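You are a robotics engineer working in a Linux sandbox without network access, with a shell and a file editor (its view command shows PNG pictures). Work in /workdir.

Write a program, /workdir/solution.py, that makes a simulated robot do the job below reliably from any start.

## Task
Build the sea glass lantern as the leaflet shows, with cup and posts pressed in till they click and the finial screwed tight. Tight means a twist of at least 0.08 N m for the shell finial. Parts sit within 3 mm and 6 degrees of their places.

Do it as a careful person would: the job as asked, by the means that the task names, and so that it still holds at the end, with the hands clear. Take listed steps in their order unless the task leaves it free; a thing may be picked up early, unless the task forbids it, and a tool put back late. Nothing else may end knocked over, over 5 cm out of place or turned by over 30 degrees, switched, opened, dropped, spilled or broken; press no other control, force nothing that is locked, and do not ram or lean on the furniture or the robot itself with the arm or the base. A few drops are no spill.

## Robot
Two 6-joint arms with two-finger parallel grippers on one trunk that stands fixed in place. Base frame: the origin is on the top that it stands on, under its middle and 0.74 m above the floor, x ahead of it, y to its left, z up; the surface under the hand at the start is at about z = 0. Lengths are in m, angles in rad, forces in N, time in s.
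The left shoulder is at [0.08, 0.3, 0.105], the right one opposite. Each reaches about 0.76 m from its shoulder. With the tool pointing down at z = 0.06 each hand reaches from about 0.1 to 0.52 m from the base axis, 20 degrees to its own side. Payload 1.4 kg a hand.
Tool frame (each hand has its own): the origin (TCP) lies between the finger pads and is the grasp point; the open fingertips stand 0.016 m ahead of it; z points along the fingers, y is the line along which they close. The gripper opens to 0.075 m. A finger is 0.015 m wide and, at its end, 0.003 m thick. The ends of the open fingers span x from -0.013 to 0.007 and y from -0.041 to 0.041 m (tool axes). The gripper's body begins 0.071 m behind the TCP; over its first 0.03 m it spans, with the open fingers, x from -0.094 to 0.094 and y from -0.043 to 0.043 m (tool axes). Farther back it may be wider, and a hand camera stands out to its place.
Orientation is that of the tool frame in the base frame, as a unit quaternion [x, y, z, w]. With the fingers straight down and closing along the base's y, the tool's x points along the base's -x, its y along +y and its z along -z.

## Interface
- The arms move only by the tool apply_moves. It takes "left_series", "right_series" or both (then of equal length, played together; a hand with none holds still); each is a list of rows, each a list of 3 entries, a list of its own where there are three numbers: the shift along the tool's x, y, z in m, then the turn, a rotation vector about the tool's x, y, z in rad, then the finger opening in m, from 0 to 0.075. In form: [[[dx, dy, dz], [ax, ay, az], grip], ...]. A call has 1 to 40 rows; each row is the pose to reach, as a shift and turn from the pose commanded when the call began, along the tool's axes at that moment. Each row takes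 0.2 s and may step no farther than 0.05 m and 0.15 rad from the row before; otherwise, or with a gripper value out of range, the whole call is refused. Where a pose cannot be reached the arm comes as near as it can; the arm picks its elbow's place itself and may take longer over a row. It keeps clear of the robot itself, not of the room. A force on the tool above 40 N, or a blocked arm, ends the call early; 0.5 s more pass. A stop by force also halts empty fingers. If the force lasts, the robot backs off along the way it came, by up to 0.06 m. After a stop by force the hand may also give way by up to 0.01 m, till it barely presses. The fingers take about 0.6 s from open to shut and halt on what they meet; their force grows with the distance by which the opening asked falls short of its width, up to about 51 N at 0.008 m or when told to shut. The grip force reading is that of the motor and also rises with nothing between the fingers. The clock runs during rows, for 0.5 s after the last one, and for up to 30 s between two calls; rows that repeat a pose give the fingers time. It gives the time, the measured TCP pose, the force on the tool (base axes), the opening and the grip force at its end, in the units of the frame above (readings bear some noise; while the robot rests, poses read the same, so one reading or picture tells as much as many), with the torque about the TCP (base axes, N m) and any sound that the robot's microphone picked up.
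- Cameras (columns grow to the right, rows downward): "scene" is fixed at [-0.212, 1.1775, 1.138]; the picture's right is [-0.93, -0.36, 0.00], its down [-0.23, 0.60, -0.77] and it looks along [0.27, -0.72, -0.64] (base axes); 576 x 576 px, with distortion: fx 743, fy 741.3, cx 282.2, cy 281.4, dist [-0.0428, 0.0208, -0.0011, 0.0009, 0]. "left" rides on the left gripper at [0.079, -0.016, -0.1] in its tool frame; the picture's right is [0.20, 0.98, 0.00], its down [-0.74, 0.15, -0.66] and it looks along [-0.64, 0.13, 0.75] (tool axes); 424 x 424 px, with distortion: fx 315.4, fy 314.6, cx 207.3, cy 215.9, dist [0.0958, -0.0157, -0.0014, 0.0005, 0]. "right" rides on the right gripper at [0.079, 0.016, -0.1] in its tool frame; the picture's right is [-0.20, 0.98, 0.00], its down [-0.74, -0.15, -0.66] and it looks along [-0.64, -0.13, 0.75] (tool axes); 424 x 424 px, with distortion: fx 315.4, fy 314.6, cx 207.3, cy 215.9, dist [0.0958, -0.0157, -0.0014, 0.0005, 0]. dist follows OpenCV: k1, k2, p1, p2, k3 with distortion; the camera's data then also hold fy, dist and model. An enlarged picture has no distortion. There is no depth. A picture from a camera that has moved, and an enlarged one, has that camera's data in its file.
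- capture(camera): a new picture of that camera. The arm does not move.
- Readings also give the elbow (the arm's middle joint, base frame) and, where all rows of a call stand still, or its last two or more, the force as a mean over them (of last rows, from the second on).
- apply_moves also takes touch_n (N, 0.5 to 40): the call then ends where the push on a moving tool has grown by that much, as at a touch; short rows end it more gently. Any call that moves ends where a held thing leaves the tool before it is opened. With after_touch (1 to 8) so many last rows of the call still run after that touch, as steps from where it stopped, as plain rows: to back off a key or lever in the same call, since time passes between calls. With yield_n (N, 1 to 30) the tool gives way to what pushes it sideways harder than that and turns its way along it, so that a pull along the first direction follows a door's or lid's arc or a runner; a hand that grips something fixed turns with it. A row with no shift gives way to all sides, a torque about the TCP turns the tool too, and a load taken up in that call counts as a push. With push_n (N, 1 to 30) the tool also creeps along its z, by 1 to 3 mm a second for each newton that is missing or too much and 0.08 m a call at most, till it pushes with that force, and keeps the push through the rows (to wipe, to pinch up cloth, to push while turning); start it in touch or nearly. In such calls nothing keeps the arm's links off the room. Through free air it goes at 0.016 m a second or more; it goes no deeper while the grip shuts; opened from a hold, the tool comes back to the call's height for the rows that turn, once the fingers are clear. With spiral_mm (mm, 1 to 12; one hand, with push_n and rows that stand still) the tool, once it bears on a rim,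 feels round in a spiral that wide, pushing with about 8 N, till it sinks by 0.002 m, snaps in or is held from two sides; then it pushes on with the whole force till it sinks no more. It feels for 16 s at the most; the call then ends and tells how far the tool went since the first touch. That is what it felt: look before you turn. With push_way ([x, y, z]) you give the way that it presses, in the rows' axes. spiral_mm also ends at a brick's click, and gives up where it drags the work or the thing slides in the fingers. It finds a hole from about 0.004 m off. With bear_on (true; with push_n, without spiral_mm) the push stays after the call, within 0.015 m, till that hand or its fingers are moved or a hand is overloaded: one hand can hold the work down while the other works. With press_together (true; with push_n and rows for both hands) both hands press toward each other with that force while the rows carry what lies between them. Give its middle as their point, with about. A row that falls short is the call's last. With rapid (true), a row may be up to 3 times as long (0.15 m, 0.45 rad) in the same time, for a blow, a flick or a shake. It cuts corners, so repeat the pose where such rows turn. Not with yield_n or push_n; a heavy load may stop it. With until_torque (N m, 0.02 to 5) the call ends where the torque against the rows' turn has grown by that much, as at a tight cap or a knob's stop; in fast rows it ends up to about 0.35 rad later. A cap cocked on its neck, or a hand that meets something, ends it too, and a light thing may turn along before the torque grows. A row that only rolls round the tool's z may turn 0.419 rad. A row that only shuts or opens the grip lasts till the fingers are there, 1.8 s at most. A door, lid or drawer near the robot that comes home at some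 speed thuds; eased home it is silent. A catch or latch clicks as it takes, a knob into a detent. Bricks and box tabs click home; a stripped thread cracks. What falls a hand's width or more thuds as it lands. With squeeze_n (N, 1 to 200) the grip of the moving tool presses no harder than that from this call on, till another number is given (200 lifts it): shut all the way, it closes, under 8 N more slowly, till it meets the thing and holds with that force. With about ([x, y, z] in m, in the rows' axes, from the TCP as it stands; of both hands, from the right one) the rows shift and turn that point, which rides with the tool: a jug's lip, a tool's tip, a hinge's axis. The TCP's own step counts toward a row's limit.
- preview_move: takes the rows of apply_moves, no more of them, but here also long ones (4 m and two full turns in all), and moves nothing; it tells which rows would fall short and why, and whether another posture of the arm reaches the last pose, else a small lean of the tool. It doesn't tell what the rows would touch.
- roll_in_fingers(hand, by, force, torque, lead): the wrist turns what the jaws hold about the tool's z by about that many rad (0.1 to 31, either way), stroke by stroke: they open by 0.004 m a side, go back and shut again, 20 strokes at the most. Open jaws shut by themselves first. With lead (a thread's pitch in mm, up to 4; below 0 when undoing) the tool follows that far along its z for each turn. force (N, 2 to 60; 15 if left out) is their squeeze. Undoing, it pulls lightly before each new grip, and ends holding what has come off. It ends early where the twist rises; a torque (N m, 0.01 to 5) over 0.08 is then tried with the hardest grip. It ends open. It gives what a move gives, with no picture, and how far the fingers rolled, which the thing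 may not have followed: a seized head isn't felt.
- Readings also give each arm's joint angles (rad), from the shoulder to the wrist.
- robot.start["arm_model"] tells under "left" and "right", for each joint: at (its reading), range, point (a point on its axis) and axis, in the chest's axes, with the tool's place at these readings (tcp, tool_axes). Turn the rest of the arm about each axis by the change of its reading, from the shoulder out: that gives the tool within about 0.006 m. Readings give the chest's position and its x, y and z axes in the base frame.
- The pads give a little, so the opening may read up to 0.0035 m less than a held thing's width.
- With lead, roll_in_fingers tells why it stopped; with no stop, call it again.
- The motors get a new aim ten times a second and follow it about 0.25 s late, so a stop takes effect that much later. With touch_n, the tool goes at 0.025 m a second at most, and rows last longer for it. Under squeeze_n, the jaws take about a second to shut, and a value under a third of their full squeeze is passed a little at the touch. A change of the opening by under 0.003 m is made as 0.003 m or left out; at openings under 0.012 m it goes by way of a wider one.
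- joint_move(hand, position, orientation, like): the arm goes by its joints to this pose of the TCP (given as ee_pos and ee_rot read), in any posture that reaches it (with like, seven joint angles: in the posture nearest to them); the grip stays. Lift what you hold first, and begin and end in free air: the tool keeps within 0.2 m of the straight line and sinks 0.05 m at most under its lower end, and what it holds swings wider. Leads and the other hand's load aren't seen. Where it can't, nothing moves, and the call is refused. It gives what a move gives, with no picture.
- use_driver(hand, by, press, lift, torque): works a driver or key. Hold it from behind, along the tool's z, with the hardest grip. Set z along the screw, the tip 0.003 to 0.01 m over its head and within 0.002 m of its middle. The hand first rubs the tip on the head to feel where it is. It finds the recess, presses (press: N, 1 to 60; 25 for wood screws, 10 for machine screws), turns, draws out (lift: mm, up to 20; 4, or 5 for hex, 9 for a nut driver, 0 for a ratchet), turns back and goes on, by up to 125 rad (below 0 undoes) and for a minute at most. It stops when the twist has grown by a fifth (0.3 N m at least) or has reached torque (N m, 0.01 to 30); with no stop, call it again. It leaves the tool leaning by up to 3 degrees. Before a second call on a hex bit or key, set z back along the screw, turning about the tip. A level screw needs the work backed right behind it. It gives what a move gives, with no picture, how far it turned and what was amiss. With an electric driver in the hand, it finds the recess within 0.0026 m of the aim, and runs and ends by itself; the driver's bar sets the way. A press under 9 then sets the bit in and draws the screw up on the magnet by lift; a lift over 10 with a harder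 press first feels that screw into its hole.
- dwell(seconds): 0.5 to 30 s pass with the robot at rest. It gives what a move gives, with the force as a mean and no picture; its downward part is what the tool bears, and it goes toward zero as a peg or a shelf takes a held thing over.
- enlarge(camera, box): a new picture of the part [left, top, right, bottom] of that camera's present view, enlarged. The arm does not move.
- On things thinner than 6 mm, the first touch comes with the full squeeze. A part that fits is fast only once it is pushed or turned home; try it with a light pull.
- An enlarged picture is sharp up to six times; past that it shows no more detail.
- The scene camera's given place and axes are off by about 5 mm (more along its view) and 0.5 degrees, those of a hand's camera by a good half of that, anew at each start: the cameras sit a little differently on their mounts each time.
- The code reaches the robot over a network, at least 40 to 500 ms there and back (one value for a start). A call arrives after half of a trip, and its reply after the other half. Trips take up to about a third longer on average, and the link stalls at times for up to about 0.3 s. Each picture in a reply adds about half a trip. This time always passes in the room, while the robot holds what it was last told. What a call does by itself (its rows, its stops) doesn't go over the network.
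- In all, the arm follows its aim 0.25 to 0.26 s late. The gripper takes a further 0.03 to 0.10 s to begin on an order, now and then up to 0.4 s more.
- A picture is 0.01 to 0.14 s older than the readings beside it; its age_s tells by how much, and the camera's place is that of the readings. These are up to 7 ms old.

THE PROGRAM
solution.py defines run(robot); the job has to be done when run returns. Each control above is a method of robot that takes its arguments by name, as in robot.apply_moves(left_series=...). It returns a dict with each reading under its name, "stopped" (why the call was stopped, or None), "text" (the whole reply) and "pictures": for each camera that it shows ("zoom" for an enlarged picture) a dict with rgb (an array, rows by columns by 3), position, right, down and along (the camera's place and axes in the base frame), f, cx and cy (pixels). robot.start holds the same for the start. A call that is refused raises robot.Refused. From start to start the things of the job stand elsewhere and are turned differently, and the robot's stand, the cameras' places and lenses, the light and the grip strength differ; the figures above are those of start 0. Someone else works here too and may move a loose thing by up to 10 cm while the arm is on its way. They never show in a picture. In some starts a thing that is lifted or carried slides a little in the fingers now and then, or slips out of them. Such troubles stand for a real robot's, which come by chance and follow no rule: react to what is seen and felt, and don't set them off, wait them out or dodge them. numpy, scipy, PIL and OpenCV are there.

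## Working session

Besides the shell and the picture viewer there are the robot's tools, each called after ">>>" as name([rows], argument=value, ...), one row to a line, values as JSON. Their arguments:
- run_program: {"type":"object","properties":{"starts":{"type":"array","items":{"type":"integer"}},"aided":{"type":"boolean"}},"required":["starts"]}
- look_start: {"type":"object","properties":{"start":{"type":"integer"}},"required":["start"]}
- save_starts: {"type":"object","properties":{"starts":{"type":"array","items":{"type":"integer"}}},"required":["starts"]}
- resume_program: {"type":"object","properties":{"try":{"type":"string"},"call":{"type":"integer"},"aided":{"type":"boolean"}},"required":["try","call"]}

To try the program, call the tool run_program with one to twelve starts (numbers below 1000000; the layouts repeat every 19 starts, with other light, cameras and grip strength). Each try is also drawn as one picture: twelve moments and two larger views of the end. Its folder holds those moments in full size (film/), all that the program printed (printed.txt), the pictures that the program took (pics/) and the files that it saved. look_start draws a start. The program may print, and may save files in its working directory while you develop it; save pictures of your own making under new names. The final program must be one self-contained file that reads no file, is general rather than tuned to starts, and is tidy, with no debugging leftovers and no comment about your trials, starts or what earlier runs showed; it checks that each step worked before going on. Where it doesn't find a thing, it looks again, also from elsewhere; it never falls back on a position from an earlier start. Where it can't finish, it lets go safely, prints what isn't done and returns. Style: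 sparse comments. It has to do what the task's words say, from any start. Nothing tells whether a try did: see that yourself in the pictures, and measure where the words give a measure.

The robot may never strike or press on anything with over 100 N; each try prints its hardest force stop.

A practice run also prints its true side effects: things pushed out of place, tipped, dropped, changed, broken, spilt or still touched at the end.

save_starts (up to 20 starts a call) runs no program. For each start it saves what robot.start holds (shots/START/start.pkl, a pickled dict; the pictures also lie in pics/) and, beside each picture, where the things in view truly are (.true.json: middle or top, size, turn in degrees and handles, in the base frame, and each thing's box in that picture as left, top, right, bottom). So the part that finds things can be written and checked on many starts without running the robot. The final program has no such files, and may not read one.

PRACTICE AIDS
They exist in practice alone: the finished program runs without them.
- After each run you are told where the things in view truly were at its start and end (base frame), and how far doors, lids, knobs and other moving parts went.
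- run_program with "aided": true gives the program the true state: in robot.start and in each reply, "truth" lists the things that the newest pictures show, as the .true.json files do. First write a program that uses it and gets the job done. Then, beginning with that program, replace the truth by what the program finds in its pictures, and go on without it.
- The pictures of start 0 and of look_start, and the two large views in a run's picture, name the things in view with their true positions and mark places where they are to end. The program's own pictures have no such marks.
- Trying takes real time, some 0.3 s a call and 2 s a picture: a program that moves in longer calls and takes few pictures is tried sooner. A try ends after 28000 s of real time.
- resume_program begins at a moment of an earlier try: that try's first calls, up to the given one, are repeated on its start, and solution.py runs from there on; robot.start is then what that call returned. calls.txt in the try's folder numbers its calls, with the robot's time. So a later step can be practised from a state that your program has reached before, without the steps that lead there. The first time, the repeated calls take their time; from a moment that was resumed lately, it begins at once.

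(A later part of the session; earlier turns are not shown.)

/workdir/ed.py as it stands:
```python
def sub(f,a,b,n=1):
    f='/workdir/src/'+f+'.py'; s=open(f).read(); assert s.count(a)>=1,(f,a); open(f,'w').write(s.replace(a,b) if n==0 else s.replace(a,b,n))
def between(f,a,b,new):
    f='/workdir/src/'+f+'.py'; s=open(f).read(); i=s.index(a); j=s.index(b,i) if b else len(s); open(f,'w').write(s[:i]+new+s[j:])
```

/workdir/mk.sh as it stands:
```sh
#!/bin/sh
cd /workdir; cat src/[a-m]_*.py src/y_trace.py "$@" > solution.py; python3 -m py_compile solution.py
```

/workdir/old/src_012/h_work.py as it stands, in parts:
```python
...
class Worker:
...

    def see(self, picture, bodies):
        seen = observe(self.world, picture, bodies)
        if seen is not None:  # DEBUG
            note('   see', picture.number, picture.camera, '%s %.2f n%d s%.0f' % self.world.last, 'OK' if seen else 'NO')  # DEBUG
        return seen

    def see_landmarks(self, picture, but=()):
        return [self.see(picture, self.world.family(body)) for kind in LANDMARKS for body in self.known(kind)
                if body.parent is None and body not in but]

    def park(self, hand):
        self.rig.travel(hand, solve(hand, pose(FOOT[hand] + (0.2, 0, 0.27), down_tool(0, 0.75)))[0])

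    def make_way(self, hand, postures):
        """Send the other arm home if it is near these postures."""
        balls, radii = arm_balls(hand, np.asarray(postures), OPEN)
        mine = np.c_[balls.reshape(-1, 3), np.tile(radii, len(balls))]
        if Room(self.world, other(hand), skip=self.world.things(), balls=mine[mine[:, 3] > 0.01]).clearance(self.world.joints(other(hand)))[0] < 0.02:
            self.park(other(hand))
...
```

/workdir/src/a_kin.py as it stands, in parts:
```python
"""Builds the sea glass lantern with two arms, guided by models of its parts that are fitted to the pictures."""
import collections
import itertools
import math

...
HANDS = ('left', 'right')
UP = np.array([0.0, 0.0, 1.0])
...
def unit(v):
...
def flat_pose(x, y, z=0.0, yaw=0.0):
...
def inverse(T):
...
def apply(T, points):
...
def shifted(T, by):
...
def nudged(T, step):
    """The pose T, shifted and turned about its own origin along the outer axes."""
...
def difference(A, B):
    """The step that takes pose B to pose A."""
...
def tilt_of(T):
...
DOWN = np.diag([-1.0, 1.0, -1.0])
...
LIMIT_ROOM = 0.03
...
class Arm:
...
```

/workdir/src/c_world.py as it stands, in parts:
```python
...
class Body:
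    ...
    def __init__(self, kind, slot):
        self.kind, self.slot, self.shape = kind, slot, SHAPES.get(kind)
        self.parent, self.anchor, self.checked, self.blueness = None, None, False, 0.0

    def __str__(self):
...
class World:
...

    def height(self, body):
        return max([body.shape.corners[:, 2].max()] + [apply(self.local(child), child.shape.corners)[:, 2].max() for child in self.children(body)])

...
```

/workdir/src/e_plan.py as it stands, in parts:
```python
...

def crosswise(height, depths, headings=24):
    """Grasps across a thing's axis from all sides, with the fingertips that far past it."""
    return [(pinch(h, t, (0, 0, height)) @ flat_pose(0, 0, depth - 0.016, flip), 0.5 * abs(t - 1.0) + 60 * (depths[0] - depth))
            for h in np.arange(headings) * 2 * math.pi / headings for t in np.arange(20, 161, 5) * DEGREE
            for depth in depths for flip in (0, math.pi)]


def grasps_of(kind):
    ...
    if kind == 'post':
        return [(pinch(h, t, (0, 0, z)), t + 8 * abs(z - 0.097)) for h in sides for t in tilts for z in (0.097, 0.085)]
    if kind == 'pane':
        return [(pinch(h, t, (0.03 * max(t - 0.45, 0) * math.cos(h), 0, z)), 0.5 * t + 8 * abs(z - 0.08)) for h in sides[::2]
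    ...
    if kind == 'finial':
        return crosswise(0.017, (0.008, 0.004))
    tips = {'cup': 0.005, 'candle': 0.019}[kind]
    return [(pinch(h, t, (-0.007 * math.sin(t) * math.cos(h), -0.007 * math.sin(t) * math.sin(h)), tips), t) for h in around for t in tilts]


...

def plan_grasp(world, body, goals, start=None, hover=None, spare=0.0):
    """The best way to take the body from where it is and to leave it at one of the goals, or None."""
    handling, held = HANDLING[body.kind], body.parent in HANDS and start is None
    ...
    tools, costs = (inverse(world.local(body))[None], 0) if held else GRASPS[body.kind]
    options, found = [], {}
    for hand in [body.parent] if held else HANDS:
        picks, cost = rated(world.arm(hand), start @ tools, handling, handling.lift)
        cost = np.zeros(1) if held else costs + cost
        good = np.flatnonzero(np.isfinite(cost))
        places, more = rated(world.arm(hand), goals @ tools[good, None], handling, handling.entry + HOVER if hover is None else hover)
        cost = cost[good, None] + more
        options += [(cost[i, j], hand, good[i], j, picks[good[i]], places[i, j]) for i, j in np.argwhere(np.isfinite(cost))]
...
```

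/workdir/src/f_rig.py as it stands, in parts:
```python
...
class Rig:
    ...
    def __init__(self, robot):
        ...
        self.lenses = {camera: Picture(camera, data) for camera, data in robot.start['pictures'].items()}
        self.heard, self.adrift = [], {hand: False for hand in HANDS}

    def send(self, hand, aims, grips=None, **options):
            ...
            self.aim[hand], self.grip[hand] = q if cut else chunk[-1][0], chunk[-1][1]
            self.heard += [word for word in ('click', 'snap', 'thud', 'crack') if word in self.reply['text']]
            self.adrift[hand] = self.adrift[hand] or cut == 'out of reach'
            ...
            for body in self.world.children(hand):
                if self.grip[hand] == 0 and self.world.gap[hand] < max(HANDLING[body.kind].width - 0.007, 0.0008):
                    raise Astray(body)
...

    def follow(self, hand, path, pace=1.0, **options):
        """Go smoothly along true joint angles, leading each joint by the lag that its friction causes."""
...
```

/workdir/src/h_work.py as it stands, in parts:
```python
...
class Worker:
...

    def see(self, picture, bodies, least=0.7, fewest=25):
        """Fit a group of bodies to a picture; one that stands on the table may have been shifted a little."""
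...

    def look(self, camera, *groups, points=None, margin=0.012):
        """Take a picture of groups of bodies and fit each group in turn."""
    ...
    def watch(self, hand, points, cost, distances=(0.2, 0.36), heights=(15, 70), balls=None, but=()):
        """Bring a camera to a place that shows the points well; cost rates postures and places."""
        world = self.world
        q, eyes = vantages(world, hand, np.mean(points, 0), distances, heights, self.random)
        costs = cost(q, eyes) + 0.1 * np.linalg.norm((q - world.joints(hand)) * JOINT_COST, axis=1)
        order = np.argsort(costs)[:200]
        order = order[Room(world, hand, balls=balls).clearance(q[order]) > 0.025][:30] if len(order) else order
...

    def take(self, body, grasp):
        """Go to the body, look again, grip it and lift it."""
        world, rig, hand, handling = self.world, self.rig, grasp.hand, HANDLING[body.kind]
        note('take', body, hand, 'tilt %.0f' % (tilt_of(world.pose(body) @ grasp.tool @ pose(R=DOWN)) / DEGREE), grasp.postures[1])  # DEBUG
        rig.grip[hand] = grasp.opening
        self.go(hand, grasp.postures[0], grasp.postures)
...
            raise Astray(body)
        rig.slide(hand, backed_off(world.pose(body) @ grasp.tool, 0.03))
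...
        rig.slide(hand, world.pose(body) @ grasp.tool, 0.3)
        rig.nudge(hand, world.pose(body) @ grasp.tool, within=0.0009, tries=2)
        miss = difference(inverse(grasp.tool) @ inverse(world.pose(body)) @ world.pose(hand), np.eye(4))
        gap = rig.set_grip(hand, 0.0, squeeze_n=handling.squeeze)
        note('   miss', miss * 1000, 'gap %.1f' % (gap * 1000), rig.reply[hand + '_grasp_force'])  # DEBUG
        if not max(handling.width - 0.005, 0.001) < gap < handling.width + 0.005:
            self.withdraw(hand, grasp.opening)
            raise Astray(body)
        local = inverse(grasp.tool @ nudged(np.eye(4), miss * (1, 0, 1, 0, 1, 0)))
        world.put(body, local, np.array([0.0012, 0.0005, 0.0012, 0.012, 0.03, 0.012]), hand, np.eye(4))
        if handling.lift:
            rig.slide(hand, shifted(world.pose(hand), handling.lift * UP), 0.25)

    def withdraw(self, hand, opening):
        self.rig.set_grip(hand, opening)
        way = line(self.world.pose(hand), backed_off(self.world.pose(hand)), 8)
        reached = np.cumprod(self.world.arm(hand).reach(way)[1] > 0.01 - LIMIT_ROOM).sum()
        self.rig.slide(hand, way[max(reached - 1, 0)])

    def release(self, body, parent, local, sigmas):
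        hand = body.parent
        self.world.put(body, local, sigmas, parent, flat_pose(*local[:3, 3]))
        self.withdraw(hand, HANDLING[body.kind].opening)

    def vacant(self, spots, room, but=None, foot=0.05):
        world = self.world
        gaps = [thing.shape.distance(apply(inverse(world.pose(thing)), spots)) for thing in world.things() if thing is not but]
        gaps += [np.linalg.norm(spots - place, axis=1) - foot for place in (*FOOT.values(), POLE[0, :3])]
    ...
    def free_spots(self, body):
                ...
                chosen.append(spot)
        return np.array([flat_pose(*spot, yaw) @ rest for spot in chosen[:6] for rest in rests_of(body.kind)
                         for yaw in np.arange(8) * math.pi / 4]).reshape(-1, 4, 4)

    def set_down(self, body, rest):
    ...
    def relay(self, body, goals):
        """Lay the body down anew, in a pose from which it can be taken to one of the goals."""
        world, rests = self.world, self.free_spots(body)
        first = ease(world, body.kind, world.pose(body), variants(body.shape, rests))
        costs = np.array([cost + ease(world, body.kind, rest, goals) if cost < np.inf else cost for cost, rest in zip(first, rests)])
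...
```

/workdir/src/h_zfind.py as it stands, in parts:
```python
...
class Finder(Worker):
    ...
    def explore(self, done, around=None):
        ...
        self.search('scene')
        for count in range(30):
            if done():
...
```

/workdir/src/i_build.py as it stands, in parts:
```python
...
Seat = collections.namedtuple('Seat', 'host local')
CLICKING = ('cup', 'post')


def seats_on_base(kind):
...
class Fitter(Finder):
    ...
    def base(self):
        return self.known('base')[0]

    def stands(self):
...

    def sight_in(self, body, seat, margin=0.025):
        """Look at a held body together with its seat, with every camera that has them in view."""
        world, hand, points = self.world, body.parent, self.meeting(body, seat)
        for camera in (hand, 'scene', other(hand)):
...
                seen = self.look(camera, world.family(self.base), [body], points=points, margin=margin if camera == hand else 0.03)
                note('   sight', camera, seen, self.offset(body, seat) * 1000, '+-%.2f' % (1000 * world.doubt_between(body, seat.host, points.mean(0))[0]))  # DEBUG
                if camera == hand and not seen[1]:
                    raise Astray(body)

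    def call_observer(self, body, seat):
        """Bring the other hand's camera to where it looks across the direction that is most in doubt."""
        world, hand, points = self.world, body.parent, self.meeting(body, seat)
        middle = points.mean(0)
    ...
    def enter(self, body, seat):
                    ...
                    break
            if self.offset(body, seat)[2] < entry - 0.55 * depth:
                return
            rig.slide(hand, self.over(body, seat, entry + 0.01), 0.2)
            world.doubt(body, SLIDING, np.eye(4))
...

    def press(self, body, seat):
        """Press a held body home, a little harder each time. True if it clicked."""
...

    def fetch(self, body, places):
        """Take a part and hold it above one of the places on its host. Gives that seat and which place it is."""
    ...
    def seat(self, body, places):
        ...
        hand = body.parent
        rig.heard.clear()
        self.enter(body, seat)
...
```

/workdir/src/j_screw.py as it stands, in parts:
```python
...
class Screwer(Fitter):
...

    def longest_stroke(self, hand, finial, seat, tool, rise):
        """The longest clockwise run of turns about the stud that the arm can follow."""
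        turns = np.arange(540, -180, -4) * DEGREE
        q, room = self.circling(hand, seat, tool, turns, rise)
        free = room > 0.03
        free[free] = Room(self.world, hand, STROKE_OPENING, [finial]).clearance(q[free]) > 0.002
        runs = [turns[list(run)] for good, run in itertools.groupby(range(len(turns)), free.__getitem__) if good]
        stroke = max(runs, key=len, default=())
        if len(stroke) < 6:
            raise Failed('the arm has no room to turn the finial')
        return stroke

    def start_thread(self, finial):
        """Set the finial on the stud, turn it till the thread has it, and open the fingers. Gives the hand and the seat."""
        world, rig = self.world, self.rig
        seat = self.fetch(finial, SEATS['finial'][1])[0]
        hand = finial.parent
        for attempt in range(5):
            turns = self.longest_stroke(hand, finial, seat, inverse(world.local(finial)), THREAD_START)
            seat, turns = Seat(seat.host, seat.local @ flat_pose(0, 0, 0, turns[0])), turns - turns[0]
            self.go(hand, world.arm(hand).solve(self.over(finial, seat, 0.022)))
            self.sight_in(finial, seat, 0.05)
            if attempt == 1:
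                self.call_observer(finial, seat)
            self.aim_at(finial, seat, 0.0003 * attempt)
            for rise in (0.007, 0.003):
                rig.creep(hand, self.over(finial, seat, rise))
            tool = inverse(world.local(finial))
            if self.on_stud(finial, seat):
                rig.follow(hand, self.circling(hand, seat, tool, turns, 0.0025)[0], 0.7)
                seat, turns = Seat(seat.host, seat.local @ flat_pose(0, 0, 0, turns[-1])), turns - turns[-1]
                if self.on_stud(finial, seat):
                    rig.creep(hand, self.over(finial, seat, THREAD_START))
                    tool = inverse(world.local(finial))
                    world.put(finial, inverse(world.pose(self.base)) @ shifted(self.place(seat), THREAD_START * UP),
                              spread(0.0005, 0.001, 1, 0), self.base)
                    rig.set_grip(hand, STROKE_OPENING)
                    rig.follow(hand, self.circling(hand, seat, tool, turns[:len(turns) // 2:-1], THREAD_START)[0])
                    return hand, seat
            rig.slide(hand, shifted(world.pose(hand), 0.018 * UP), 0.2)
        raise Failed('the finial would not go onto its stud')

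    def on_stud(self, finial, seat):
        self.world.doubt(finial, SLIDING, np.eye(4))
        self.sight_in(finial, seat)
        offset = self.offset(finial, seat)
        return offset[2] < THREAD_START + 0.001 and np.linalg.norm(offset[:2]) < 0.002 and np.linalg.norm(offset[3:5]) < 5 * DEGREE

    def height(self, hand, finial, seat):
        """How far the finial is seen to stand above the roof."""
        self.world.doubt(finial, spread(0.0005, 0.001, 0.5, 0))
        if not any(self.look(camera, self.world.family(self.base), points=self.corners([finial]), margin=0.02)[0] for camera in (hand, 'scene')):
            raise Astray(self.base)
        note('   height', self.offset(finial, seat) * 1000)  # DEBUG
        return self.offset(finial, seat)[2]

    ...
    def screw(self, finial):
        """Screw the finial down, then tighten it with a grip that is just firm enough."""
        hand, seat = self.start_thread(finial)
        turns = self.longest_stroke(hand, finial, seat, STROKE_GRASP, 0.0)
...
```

```bash
cd /workdir && python3 - <<'E'
from ed import *
# grasps
sub('e_plan',"""def crosswise(height, depths, headings=24):
    \"\"\"Grasps across a thing's axis from all sides, with the fingertips that far past it.\"\"\"
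    return [(pinch(h, t, (0, 0, height)) @ flat_pose(0, 0, depth - 0.016, flip), 0.5 * abs(t - 1.0) + 60 * (depths[0] - depth))
            for h in np.arange(headings) * 2 * math.pi / headings for t in np.arange(20, 161, 5) * DEGREE
            for depth in depths for flip in (0, math.pi)]
""","""def crosswise(height, depths, headings, cost=0.0):
    \"\"\"Grasps across a thing's axis from these sides, with the fingertips that far past it.\"\"\"
    return [(pinch(h, t, (0, 0, height)) @ flat_pose(0, 0, depth - 0.016, flip), cost + 0.5 * abs(t - 1.0) + 60 * (depths[0] - depth))
            for h in headings for t in np.arange(20, 161, 5) * DEGREE for depth in depths for flip in (0, math.pi)]
""")
sub('e_plan',"""        return [(pinch(h, t, (0, 0, z)), t + 8 * abs(z - 0.097)) for h in sides for t in tilts for z in (0.097, 0.085)]
""","""        return ([(pinch(h, t, (0, 0, z)), t + 8 * abs(z - 0.097)) for h in sides for t in tilts for z in (0.097, 0.085)]
                + crosswise(0.095, (0.006, 0.003), sides, 2.0))
""")
sub('e_plan',"return crosswise(0.017, (0.008, 0.004))","return crosswise(0.017, (0.008, 0.004), around)")
sub('e_plan',"""    return [(pinch(h, t, (-0.007 * math.sin(t) * math.cos(h), -0.007 * math.sin(t) * math.sin(h)), tips), t) for h in around for t in tilts]
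""","""    upright = [(pinch(h, t, (-0.007 * math.sin(t) * math.cos(h), -0.007 * math.sin(t) * math.sin(h)), tips), t) for h in around for t in tilts]
    return upright + (crosswise(0.035, (0.011,), around, 2.0) if kind == 'candle' else [])
""")
sub('e_plan',"""def plan_grasp(world, body, goals, start=None, hover=None, spare=0.0):
    \"\"\"The best way to take the body from where it is and to leave it at one of the goals, or None.\"\"\"""","""def plan_grasp(world, body, goals, start=None, hover=None, spare=0.0):
    \"\"\"The best way to take the body from where it is and to leave it at one of the goals, or None.\"\"\"""")
sub('e_plan',"""    options, found = [], {}
    for hand in [body.parent] if held else HANDS:
        picks, cost = rated(world.arm(hand), start @ tools, handling, handling.lift)
        cost = np.zeros(1) if held else costs + cost
""","""    options, found = [], {}
    for hand in [body.parent] if held else HANDS:
        picks, cost = rated(world.arm(hand), start @ tools, handling, handling.lift)
        cost = np.zeros(1) if held else costs + cost
        for tried in body.grasps:
            cost += 0.3 * (hand == tried.hand) * (np.linalg.norm(tools[:, :3, :3] - tried.tool[:3, :3], axis=(1, 2)) < 0.5)
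""")
sub('c_world',"""        self.parent, self.anchor, self.checked, self.blueness = None, None, False, 0.0
""","""        self.parent, self.anchor = None, None
        self.checked, self.blueness, self.grasps = False, 0.0, []
""")
sub('f_rig',"if self.grip[hand] == 0 and self.world.gap[hand] < max(HANDLING[body.kind].width - 0.007, 0.0008):","if self.grip[hand] == 0 and not self.holds(hand, body):")
sub('f_rig',"""    def follow(self, hand""","""    def holds(self, hand, body):
        width = HANDLING[body.kind].width
        return max(width - 0.006, 0.0008) < self.world.gap[hand] < width + 0.006 and 'left the tool' not in (self.reply.get('stopped') or '')

    def follow(self, hand""")
between('h_work',"    def see(","    def look(",'''    def see(self, picture, bodies):
        """Fit a group of bodies to a picture. It may have been shifted a little on the table or in the fingers."""
        world, root = self.world, bodies[0]
        seen = observe(world, picture, bodies)
        if seen is not None:  # DEBUG
            note('   see', picture.number, picture.camera, '%s %.2f n%d s%.0f' % world.last, 'OK' if seen else 'NO')  # DEBUG
        if seen is False and root.root is root:
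            P = world.P.copy()
            if root.parent in HANDS:
                world.doubt(root, 4 * SLIDING, np.eye(4))
            else:
                world.doubt(root, BUMPED, flat_pose(*world.pose(root)[:3, 3]))
            seen = bool(observe(world, picture, bodies, 0.8, 90))
            world.P = world.P if seen else P
            note('   again', '%s %.2f n%d s%.0f' % world.last, seen)  # DEBUG
        return seen

''')
between('h_work',"    def take(","    def withdraw(",'''    def take(self, body, grasp):
        """Go to the body, look again, grip it and lift it."""
        world, rig, hand, handling = self.world, self.rig, grasp.hand, HANDLING[body.kind]
        note('take', body, hand, 'tilt %.0f' % (tilt_of(world.pose(body) @ grasp.tool @ pose(R=DOWN)) / DEGREE), grasp.postures[1])  # DEBUG
        body.grasps.append(grasp)
        rig.grip[hand] = grasp.opening
        self.go(hand, grasp.postures[0], grasp.postures)
        if not self.look(hand, world.family(body.root), points=self.corners([body]), margin=0.03)[0]:
            raise Astray(body)
        stopped = rig.slide(hand, backed_off(world.pose(body) @ grasp.tool, 0.03))
        seen = self.look(hand, world.family(body.root), points=self.corners([body]), margin=0.02)[0]
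        if stopped or seen is False or rig.slide(hand, world.pose(body) @ grasp.tool, 0.3):
            self.withdraw(hand, grasp.opening)
            raise Astray(body)
        rig.nudge(hand, world.pose(body) @ grasp.tool, within=0.0009, tries=2)
        miss = difference(inverse(grasp.tool) @ inverse(world.pose(body)) @ world.pose(hand), np.eye(4))
        if np.linalg.norm(miss[:3]) < 0.007:
            rig.set_grip(hand, 0.0, squeeze_n=handling.squeeze)
        note('   miss', miss * 1000, 'gap %.1f' % (world.gap[hand] * 1000), rig.reply[hand + '_grasp_force'])  # DEBUG
        if not rig.holds(hand, body):
            self.withdraw(hand, grasp.opening)
            raise Astray(body)
        local = inverse(grasp.tool @ nudged(np.eye(4), miss * (1, 0, 1, 0, 1, 0)))
        world.put(body, local, np.array([0.0012, 0.0005, 0.0012, 0.012, 0.03, 0.012]), hand, np.eye(4))
        if handling.lift:
            self.lift(hand, handling.lift)

    def slide_in_reach(self, hand, T, pace=0.4):
        """Move the tool straight toward a pose, as far as the arm reaches."""
        way = line(self.world.pose(hand), T, 8)
        reached = np.cumprod(self.world.arm(hand).reach(way[1:])[1] > 0.01 - LIMIT_ROOM).sum()
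        self.rig.slide(hand, way[reached], pace)

    def lift(self, hand, by):
        self.slide_in_reach(hand, shifted(self.world.pose(hand), by * UP), 0.25)

''')
between('h_work',"    def withdraw(","    def release(",'''    def withdraw(self, hand, opening):
        self.rig.set_grip(hand, opening)
        self.slide_in_reach(hand, backed_off(self.world.pose(hand)))

''')
sub('h_work',"""        self.world.put(body, local, sigmas, parent, flat_pose(*local[:3, 3]))
""","""        self.world.put(body, local, sigmas, parent, flat_pose(*local[:3, 3]))
        body.checked = True
""")
# fitter
between('i_build',"    def sight_in(","    def call_observer(",'''    def sight_in(self, body, seat, margin=0.025):
        """Look at a held body together with its seat, with every camera that has them in view."""
        world, hand, points = self.world, body.parent, self.meeting(body, seat)
        verdicts = []
        for camera in (hand, 'scene', other(hand)):
            if camera == hand or self.in_view(camera, points, [body, seat.host]).mean() > 0.5:
                verdicts.append(self.look(camera, world.family(self.base), [body], points=points, margin=margin if camera == hand else 0.03))
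                note('   sight', camera, verdicts[-1], self.offset(body, seat) * 1000, '+-%.2f' % (1000 * world.doubt_between(body, seat.host, points.mean(0))[0]))  # DEBUG
        for thing, seen in zip((self.base, body), zip(*verdicts)):
            if False in seen and True not in seen:
                raise Astray(thing)

''')
sub('i_build',"""            if self.offset(body, seat)[2] < entry - 0.55 * depth:
                return
""","""            if self.offset(body, seat)[2] < entry - 0.55 * depth:
                return
""")
between('i_build',"    def fetch(",None,'''    def free_seats(self, body):
        """The places on its host that are still open to a part. Panes of one colour go opposite each other."""
        world, (host, places) = self.world, SEATS[body.kind]
        if body.kind == 'pane':
            places = places[:2] if body in self.panes[:2] else places[2:]
        taken = [world.local(part)[:3, 3] for part in world.children(self.base) if part.kind == body.kind]
        return np.array([place for place in places if all(np.linalg.norm(place[:3, 3] - spot) > 0.02 for spot in taken)])

    def fetch(self, body):
        """Take a part and hold it above one of its places. Gives that seat."""
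        world, host = self.world, self.known(SEATS[body.kind][0])[0]
        options = variants(body.shape, self.free_seats(body)).reshape(-1, 4, 4)
        grasp = plan_grasp(world, body, world.pose(host) @ options)
        if not grasp:
            self.relay(body, world.pose(host) @ options)
            grasp = plan_grasp(world, body, world.pose(host) @ options)
        if not grasp:
            raise Failed(f'no arm can take the {body} to its place')
        hand, seat = grasp.hand, Seat(host, options[grasp.goal])
        if body.parent not in HANDS:
            self.take(body, grasp)
        hover = world.arm(hand).solve(self.over(body, seat, HANDLING[body.kind].entry + HOVER))
        note('   hover', hover, 'tilt %.0f' % (tilt_of(world.arm(hand).forward(hover) @ pose(R=DOWN)) / DEGREE))  # DEBUG
        self.go(hand, hover)
        world.doubt(body, SLIDING, np.eye(4))
        return seat

    def lower(self, body, seat):
        """Take a part that has entered its seat all the way down."""
        rig, hand = self.rig, body.parent
        if body.kind == 'pane':
            for rise in np.linspace(self.offset(body, seat)[2], 0, 5)[1:]:
                rig.slide(hand, self.over(body, seat, rise), 0.2)
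                note('   down to %.1f' % (rise * 1000), self.offset(body, seat) * 1000, rig.reply[hand + '_force'])  # DEBUG
                if self.offset(body, seat)[2] > rise + 0.008:
                    raise Failed('the pane stuck in its grooves')
        rig.creep(hand, self.over(body, seat, -0.002))
        if body.kind in CLICKING and not self.press(body, seat):
            raise Failed(f'the {body} did not click')

    def sits(self, body):
        """Whether a part that was put on the base is within bounds of a seat."""
        goals = variants(body.shape, seats_on_base(body.kind)).reshape(-1, 4, 4)
        misses = np.array([difference(self.world.local(body), goal) for goal in goals])
        limits = np.array([0.003, 0.003, 0.0035, 0.09, 0.09, 0.09 if body.shape.period else np.inf])
        return (np.abs(misses) < limits).all(1).any()

    def seat(self, body):
        """Fetch a part, put it in its place and see that it is there."""
        world, rig, base = self.world, self.rig, self.base
        seat = self.fetch(body)
        hand = body.parent
        rig.heard.clear()
        try:
            self.enter(body, seat)
            self.lower(body, seat)
        except Failed:
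            if rig.holds(hand, body):
                self.lift(hand, max(HANDLING[body.kind].entry + HOVER - self.offset(body, seat)[2], 0))
            raise
        note('   seated', self.offset(body, seat) * 1000, rig.reply[hand + '_force'])  # DEBUG
        self.release(body, base, inverse(world.pose(base)) @ self.place(seat), LET_GO)
        seen = [self.look(camera, world.family(base), [body], points=self.corners([body]), margin=0.025)[1] for camera in (hand, 'scene')]
        note('   verify', self.offset(body, seat) * 1000)  # DEBUG
        trace_truth(self, body)  # DEBUG
        if True not in seen or not self.sits(body):
            raise Astray(body)
''')
sub('i_build',"CLICKING = ('cup', 'post')\n","CLICKING = ('cup', 'post')\nLET_GO = spread(0.001, 0.002, 1.5, 2)\n")
sub('i_build',"""        return self.known('base')[0]
""","""        return self.world.all('base')[0]

    @property
    def panes(self):
        \"\"\"The two blue panes, then the two green ones.\"\"\"
        return sorted(self.world.all('pane'), key=lambda pane: -pane.blueness)
""")
between('i_build',"    def press(","    def free_seats(",'''    def press(self, body):
        """Press a held body home, a little harder each time. True if it clicked."""
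        rig, hand = self.rig, body.parent
        rest, force = rig.aim[hand], 0
        for more in (10, 17, 24, 31, 37):
            if rig.clicked:
                break
            if rig.lean(hand, rest, self.world.pose(body)[:3, 3], force, more):
                return rig.clicked
            force = more
            note('   press', force, rig.reply[hand + '_force'], rig.clicked)  # DEBUG
        rig.lean(hand, rest, self.world.pose(body)[:3, 3], force, 0)
        return rig.clicked

''')
sub('i_build',"not self.press(body, seat)","not self.press(body)")
sub('i_build',"rig.heard.clear()","rig.clicked = False")
sub('f_rig',"self.heard, self.adrift = [], {hand","self.clicked, self.adrift = False, {hand")
sub('f_rig',"self.heard += [word for word in ('click', 'snap', 'thud', 'crack') if word in self.reply['text']]","self.clicked |= 'click' in self.reply['text'] or 'snap' in self.reply['text']")
# screwing
between('j_screw',"    def longest_stroke(","    def on_stud(",'''    def longest_stroke(self, hand, finial, seat, tool, rise):
        """The longest clockwise run of turns about the stud that the arm can follow."""
        turns = np.arange(540, -180, -4) * DEGREE
        q, room = self.circling(hand, seat, tool, turns, rise)
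        free = room > 0.03
        if free.any():
            free[free] = Room(self.world, hand, STROKE_OPENING, [finial], ()).clearance(q[free]) > 0.002
        runs = [turns[list(run)] for good, run in itertools.groupby(range(len(turns)), free.__getitem__) if good]
        return max(runs, key=len, default=())

    def start_thread(self, finial):
        """Set the finial on the stud, turn it till the thread has it, and let go."""
        world, rig = self.world, self.rig
        seat = self.fetch(finial)
        hand = finial.parent
        for attempt in range(5):
            turns = self.longest_stroke(hand, finial, seat, inverse(world.local(finial)), THREAD_START)
            if len(turns) < 6:
                raise Failed('the arm has no room to turn the finial')
            seat, turns = Seat(seat.host, seat.local @ flat_pose(0, 0, 0, turns[0])), turns - turns[0]
            self.go(hand, world.arm(hand).solve(self.over(finial, seat, 0.022)),
                    self.circling(hand, seat, inverse(world.local(finial)), turns[::4], 0.0)[0])
            self.sight_in(finial, seat, 0.05)
            if attempt == 1:
                self.call_observer(finial, seat)
            self.aim_at(finial, seat, 0.0003 * attempt)
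            for rise in (0.007, 0.003):
                rig.creep(hand, self.over(finial, seat, rise))
            tool = inverse(world.local(finial))
            if self.on_stud(finial, seat):
                self.make_way(hand, self.circling(hand, seat, tool, turns[::4], 0.0)[0])
                rig.follow(hand, self.circling(hand, seat, tool, turns, 0.0025)[0], 0.7)
                turned = Seat(seat.host, seat.local @ flat_pose(0, 0, 0, turns[-1]))
                if self.on_stud(finial, turned):
                    rig.creep(hand, self.over(finial, turned, THREAD_START))
                    world.put(finial, inverse(world.pose(self.base)) @ shifted(self.place(turned), THREAD_START * UP),
                              spread(0.0005, 0.001, 1, 0), self.base)
                    rig.set_grip(hand, STROKE_OPENING)
                    rig.follow(hand, self.circling(hand, seat, tool, turns[:len(turns) // 2:-1], THREAD_START)[0])
                    return self.withdraw(hand, STROKE_OPENING)
                rig.follow(hand, self.circling(hand, seat, tool, turns[::-1], THREAD_START)[0], 0.7)
            self.lift(hand, 0.018)
        raise Failed('the finial would not go onto its stud')

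''')
between('j_screw',"    def on_stud(","    def height(",'''    def on_stud(self, finial, seat):
        self.world.doubt(finial, SLIDING, np.eye(4))
        with contextlib.suppress(Astray):
            self.sight_in(finial, seat)
            offset = self.offset(finial, seat)
            return offset[2] < THREAD_START + 0.001 and np.linalg.norm(offset[:2]) < 0.002 and np.linalg.norm(offset[3:5]) < 5 * DEGREE
        return False

''')
sub('a_kin',"import collections\n","import collections\nimport contextlib\n")
sub('j_screw',"""        if not any(self.look(camera, self.world.family(self.base), points=self.corners([finial]), margin=0.02)[0] for camera in (hand, 'scene')):
            raise Astray(self.base)
""","""        if not any(self.look(camera, self.world.family(self.base), points=self.corners([finial]), margin=0.02)[0] for camera in (hand, 'scene')):
            self.withdraw(hand, STROKE_OPENING)
            raise Astray(finial)
""")
between('j_screw',"        hand, seat = self.start_thread(finial)","        for count in",'''        world, seat = self.world, Seat(self.known('roof')[0], SEATS['finial'][1][0])
        strokes = {hand: self.longest_stroke(hand, finial, seat, STROKE_GRASP, 0.0) for hand in HANDS}
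        hand, turns = max(strokes.items(), key=lambda item: len(item[1]))
        if len(turns) < 6:
            raise Failed('no arm has room to turn the finial')
        middle, rise, squeeze = turns[len(turns) // 2 - 2:][:4], max(self.offset(finial, seat)[2], 0), 17
        tool = shifted(self.place(seat), rise * UP) @ flat_pose(0, 0, 0, middle[0]) @ STROKE_GRASP
        note('screw', hand, 'stroke %.0f' % (np.ptp(turns) / DEGREE))  # DEBUG
        self.rig.grip[hand] = STROKE_OPENING
        self.go(hand, world.arm(hand).solve(backed_off(tool, 0.05)), self.circling(hand, seat, STROKE_GRASP, turns[::4], 0.0)[0])
        rise = max(self.height(hand, finial, seat), 0)
        self.rig.slide(hand, shifted(self.place(seat), rise * UP) @ flat_pose(0, 0, 0, middle[0]) @ STROKE_GRASP)
''')
E
cat > src/k_job.py <<'E'


# ---------------------------------------------------------------- the job

TRIES = 6


class Builder(Screwer):
    """Follows the leaflet, and gets back on course when a step goes wrong."""

    def __init__(self, robot):
        super().__init__(robot)
        self.tight = False

    def unplaced(self):
        """The parts that are not yet on the base, in the leaflet's order."""
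        world = self.world
        parts = [*world.all('cup'), *world.all('candle'), *world.all('post'), *self.panes, *world.all('frame'), *world.all('roof'), *world.all('finial')]
        return [part for part in parts if part.parent is not self.base]

    def let_go(self, body):
        """Lower a held body onto a free part of the table by touch, and open the fingers."""
        world, rig, hand = self.world, self.rig, body.parent
        T, middle = world.pose(hand), apply(world.pose(body), body.shape.middle)
        lowest = min(self.corners([body])[:, 2].min(), apply(T, (0, 0, 0.02))[2])
        tools = np.array([flat_pose(*spot[:2], 0, yaw) @ flat_pose(*-middle[:2], 0.02 - lowest) @ T
                          for spot in self.free_spots(body) for yaw in (0, 0.5, -0.5, 1, -1)]).reshape(-1, 4, 4)
        q, room = world.arm(hand).reach(tools)
        for posture in q[room > 0.05]:
            if body.kind != 'base' and Room(world, hand).clearance(posture)[0] > 0.01:
                with contextlib.suppress(NoWay):
                    self.go(hand, posture)
                    rig.slide(hand, shifted(world.pose(hand), -0.03 * UP), 0.2, touch_n=6)
                    break
        world.forget(body)
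        self.withdraw(hand, HANDLING[body.kind].opening)

    def inspect(self, body, host):
        """See from two places whether a body is on its host as believed."""
        world, verdicts, eyes = self.world, [], []
        points = self.corners([body])
        middle = points.mean(0)

        def cost(q, places):
            return 3 * np.linalg.norm(places - middle, axis=1) + sum(2 * (unit(places - middle) @ unit(eye - middle)) for eye in eyes)

        for hand in sorted(HANDS, key=lambda hand: np.linalg.norm(FOOT[hand] - middle)) * 2:
            if len(verdicts) < 2 and self.watch(hand, points, cost, (0.22, 0.4), (30, 80), but=[body]):
                eyes.append(world.pose(world.cameras[hand])[:3, 3])
                picture = self.rig.picture(hand, points, 0.05)
                if self.see(picture, [member for member in world.family(host) if member is not body]) is False:
                    verdicts.append((False, False))
                else:
                    verdicts.append((True, observe(world, picture, [body], 0.7, 40)))
                sketch(world, picture, text=str(verdicts[-1]))  # DEBUG
        note('   inspect', body, verdicts)  # DEBUG
        if verdicts and not any(host_seen for host_seen, _ in verdicts):
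            world.forget(host)
            return True
        return any(seen for _, seen in verdicts)

    def berths(self, body):
        """Free seats and rack slots that a part could have dropped into, each with what bears it."""
        world = self.world
        places = [(self.base, place) for place in seats_on_base(body.kind)] if body.kind in SEATS and body in self.unplaced()[:1] else []
        places += [(world.all(rack)[0], place) for rack, (kind, slots) in RACKS.items() if kind == body.kind for place in slots]
        return [(host, place) for host, place in places if host.anchor is not None and
                all(np.linalg.norm(world.local(part)[:3, 3] - place[:3, 3]) > 0.01 for part in world.children(host) if part is not body)]

    def recover(self, body):
        """Find a thing again that was not where it should be."""
        world, holder = self.world, body.parent
        was = apply(world.pose(body), body.shape.middle) * (1, 1, 0)
        note('RECOVER', body, holder, was)  # DEBUG
        if holder in HANDS and self.rig.holds(holder, body):
            self.let_go(body)
            was = world.pose(holder)[:3, 3] * (1, 1, 0)
        elif holder in HANDS:
            world.forget(body)
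            self.withdraw(holder, HANDLING[body.kind].opening)
            for host, place in self.berths(body):
                if body.anchor is None and np.linalg.norm((world.pose(host) @ place)[:2, 3] - was[:2]) < 0.02:
                    world.put(body, place, 2 * LET_GO, host)
                    if not self.inspect(body, host):
                        world.forget(body)
                    elif host is self.base and body.kind in CLICKING:
                        self.loosen(body)
        elif holder is None:
            world.forget(body)
        else:
            world.doubt(body, 2 * LET_GO)
            if not self.inspect(body, holder):
                world.forget(body)
            elif holder is self.base and body.kind != 'finial' and not self.sits(body):
                self.loosen(body)
        self.lost_near = was

    def loosen(self, body):
        """Count a part that is on the base, but not rightly, as one that has yet to be placed."""
        self.world.put(body, self.world.pose(body), LET_GO)
        body.checked = True

    def persist(self, step):
        """Try a step till it works, finding again what goes astray."""
        lost, self.lost_near = None, None
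        for tries_left in range(TRIES, -1, -1):
            try:
                if lost:
                    self.recover(lost)
                if self.world.missing() and self.lost_near is not None:
                    self.explore(lambda: not self.world.missing() + self.world.unchecked(), self.lost_near)
                return step()
            except (Failed, self.rig.robot.Refused) as trouble:
                note('TROUBLE', trouble)  # DEBUG
                checkpoint(self, 'trouble%d' % self.rig.robot.calls)  # DEBUG
                lost = getattr(trouble, 'body', None)
                if not tries_left:
                    raise

    def next_step(self):
        part = (self.unplaced() or [None])[0]
        if part is None:
            self.screw(self.world.all('finial')[0])
            self.tight = True
        elif part.kind == 'finial':
            self.start_thread(part)
        else:
            if part.kind == 'cup' and part.parent not in HANDS:
                self.place_base()
            self.seat(part)

    def build(self):
        self.survey()
        checkpoint(self, 'survey')  # DEBUG
        while not self.tight:
            self.persist(self.next_step)
            checkpoint(self, 'left%d' % len(self.unplaced()))  # DEBUG

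    def finish(self):
        """Leave the hands empty and clear of the work."""
        for hand in HANDS:
            with contextlib.suppress(Failed, self.rig.robot.Refused):
                for body in self.world.children(hand):
                    self.let_go(body)
                self.park(hand)


def run(robot):
    robot = Counted(robot)  # DEBUG
    builder = Builder(robot)
    try:
        builder.build()
    except (Failed, robot.Refused) as trouble:
        left = [str(part) for part in builder.unplaced()] + ['tightening the finial']
        print(f'Stopped, as {trouble}. Not done: {", ".join(left)}.')
    builder.finish()
    builder.rig.picture('scene', builder.corners(builder.world.family(builder.base)), 0.03)  # DEBUG
    checkpoint(builder, 'end')  # DEBUG
    save_calls()  # DEBUG
E
python3 - <<'E'
from ed import *
sub('k_job',"""        tools = np.array([flat_pose(*spot[:2], 0, yaw) @ flat_pose(*-middle[:2], 0.02 - lowest) @ T
                          for spot in self.free_spots(body) for yaw in (0, 0.5, -0.5, 1, -1)]).reshape(-1, 4, 4)""","""        tools = np.array([flat_pose(*spot[:2], 0, yaw) @ flat_pose(*-middle[:2], 0.02 - lowest) @ T
                          for spot in self.free_spots(body) for yaw in (0, 0.5, -0.5, 1, -1)]).reshape(-1, 4, 4)""")
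sub('h_work',"""        \"\"\"Poses at which the body could rest on the table, clear of all else, the nearest first.\"\"\"""","""        \"\"\"Places on the table with room for the body, the nearest first.\"\"\"""")
sub('h_work',"""        return np.array([flat_pose(*spot, yaw) @ rest for spot in chosen[:6] for rest in rests_of(body.kind)
                         for yaw in np.arange(8) * math.pi / 4]).reshape(-1, 4, 4)
""","""        return chosen[:6]
""")
sub('h_work',"""        world, rests = self.world, self.free_spots(body)
""","""        world = self.world
        rests = np.array([flat_pose(*spot, yaw) @ rest for spot in self.free_spots(body) for rest in rests_of(body.kind)
                          for yaw in np.arange(8) * math.pi / 4]).reshape(-1, 4, 4)
""")
E
./mk.sh; cat t_fin.py
```

```text
exec(open('lib.py').read())
note=lambda *a:print('    ',*a)
class Stop(Exception): pass
for s in range(19):
    w=truth_world(s); w.put(of(w,'leaflet')[0],flat_pose(0.615,{6:.01,13:.01,0:-.09,9:-.075,4:-.11}.get(s,-0.045)),spread(0,0,0,0)); k=Fitter.__new__(Fitter); k.world=w
    if not k.known('finial') or not k.known('base') or not k.known('roof') or not k.known('frame'): print(s,'missing'); continue
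    base=k.base; st=k.stands()[0]; w.put(base,st,spread(0,0,0,0))
    for kind in ('cup','candle','post','pane','frame','roof'):
        for b,L in zip(k.known(kind),seats_on_base(kind)): w.put(b,L,spread(0,0,0,0),base)
    f=k.known('finial')[0]; goals=variants(f.shape,st@seats_on_base('finial'))[0]; t=time.time()
    g=plan_grasp(w,f,goals)
    print(s,w.pose(f)[:2,3],w.pose(f)[:2,2],g and (g.hand,round(tilt_of(g.tool@pose(R=DOWN))/DEGREE),g.postures[1].round(2)),'%.1fs'%(time.time()-t))
    if not g:
        k.take=lambda b,g:print('     take',g.hand,g.postures[1].round(2)); k.set_down=lambda b,r:None
        try: k.relay(f,goals)
        except Failed as e: print(e)
        print('     %.1fs'%(time.time()-t))
```

```bash
cd /workdir && wc -l src/*.py && cat mk.sh
```

```text
   193 src/a_kin.py
   219 src/b_shape.py
   255 src/c_world.py
   208 src/d_see.py
   124 src/d_spot.py
   268 src/e_plan.py
   144 src/f_rig.py
   188 src/h_work.py
   130 src/h_zfind.py
   240 src/i_build.py
   119 src/j_screw.py
   159 src/k_job.py
    62 src/x_collect.py
    43 src/x_collect2.py
    20 src/x_collect3.py
    14 src/x_fin.py
    11 src/x_fric.py
    35 src/x_one.py
    40 src/x_pos.py
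    36 src/x_rig.py
    19 src/x_seed.py
    18 src/x_settle.py
    17 src/x_survey.py
     8 src/x_survey2.py
    13 src/x_two.py
    91 src/y_trace.py
  2674 total
#!/bin/sh
cd /workdir; cat src/[a-m]_*.py src/y_trace.py "$@" > solution.py; python3 -m py_compile solution.py
```

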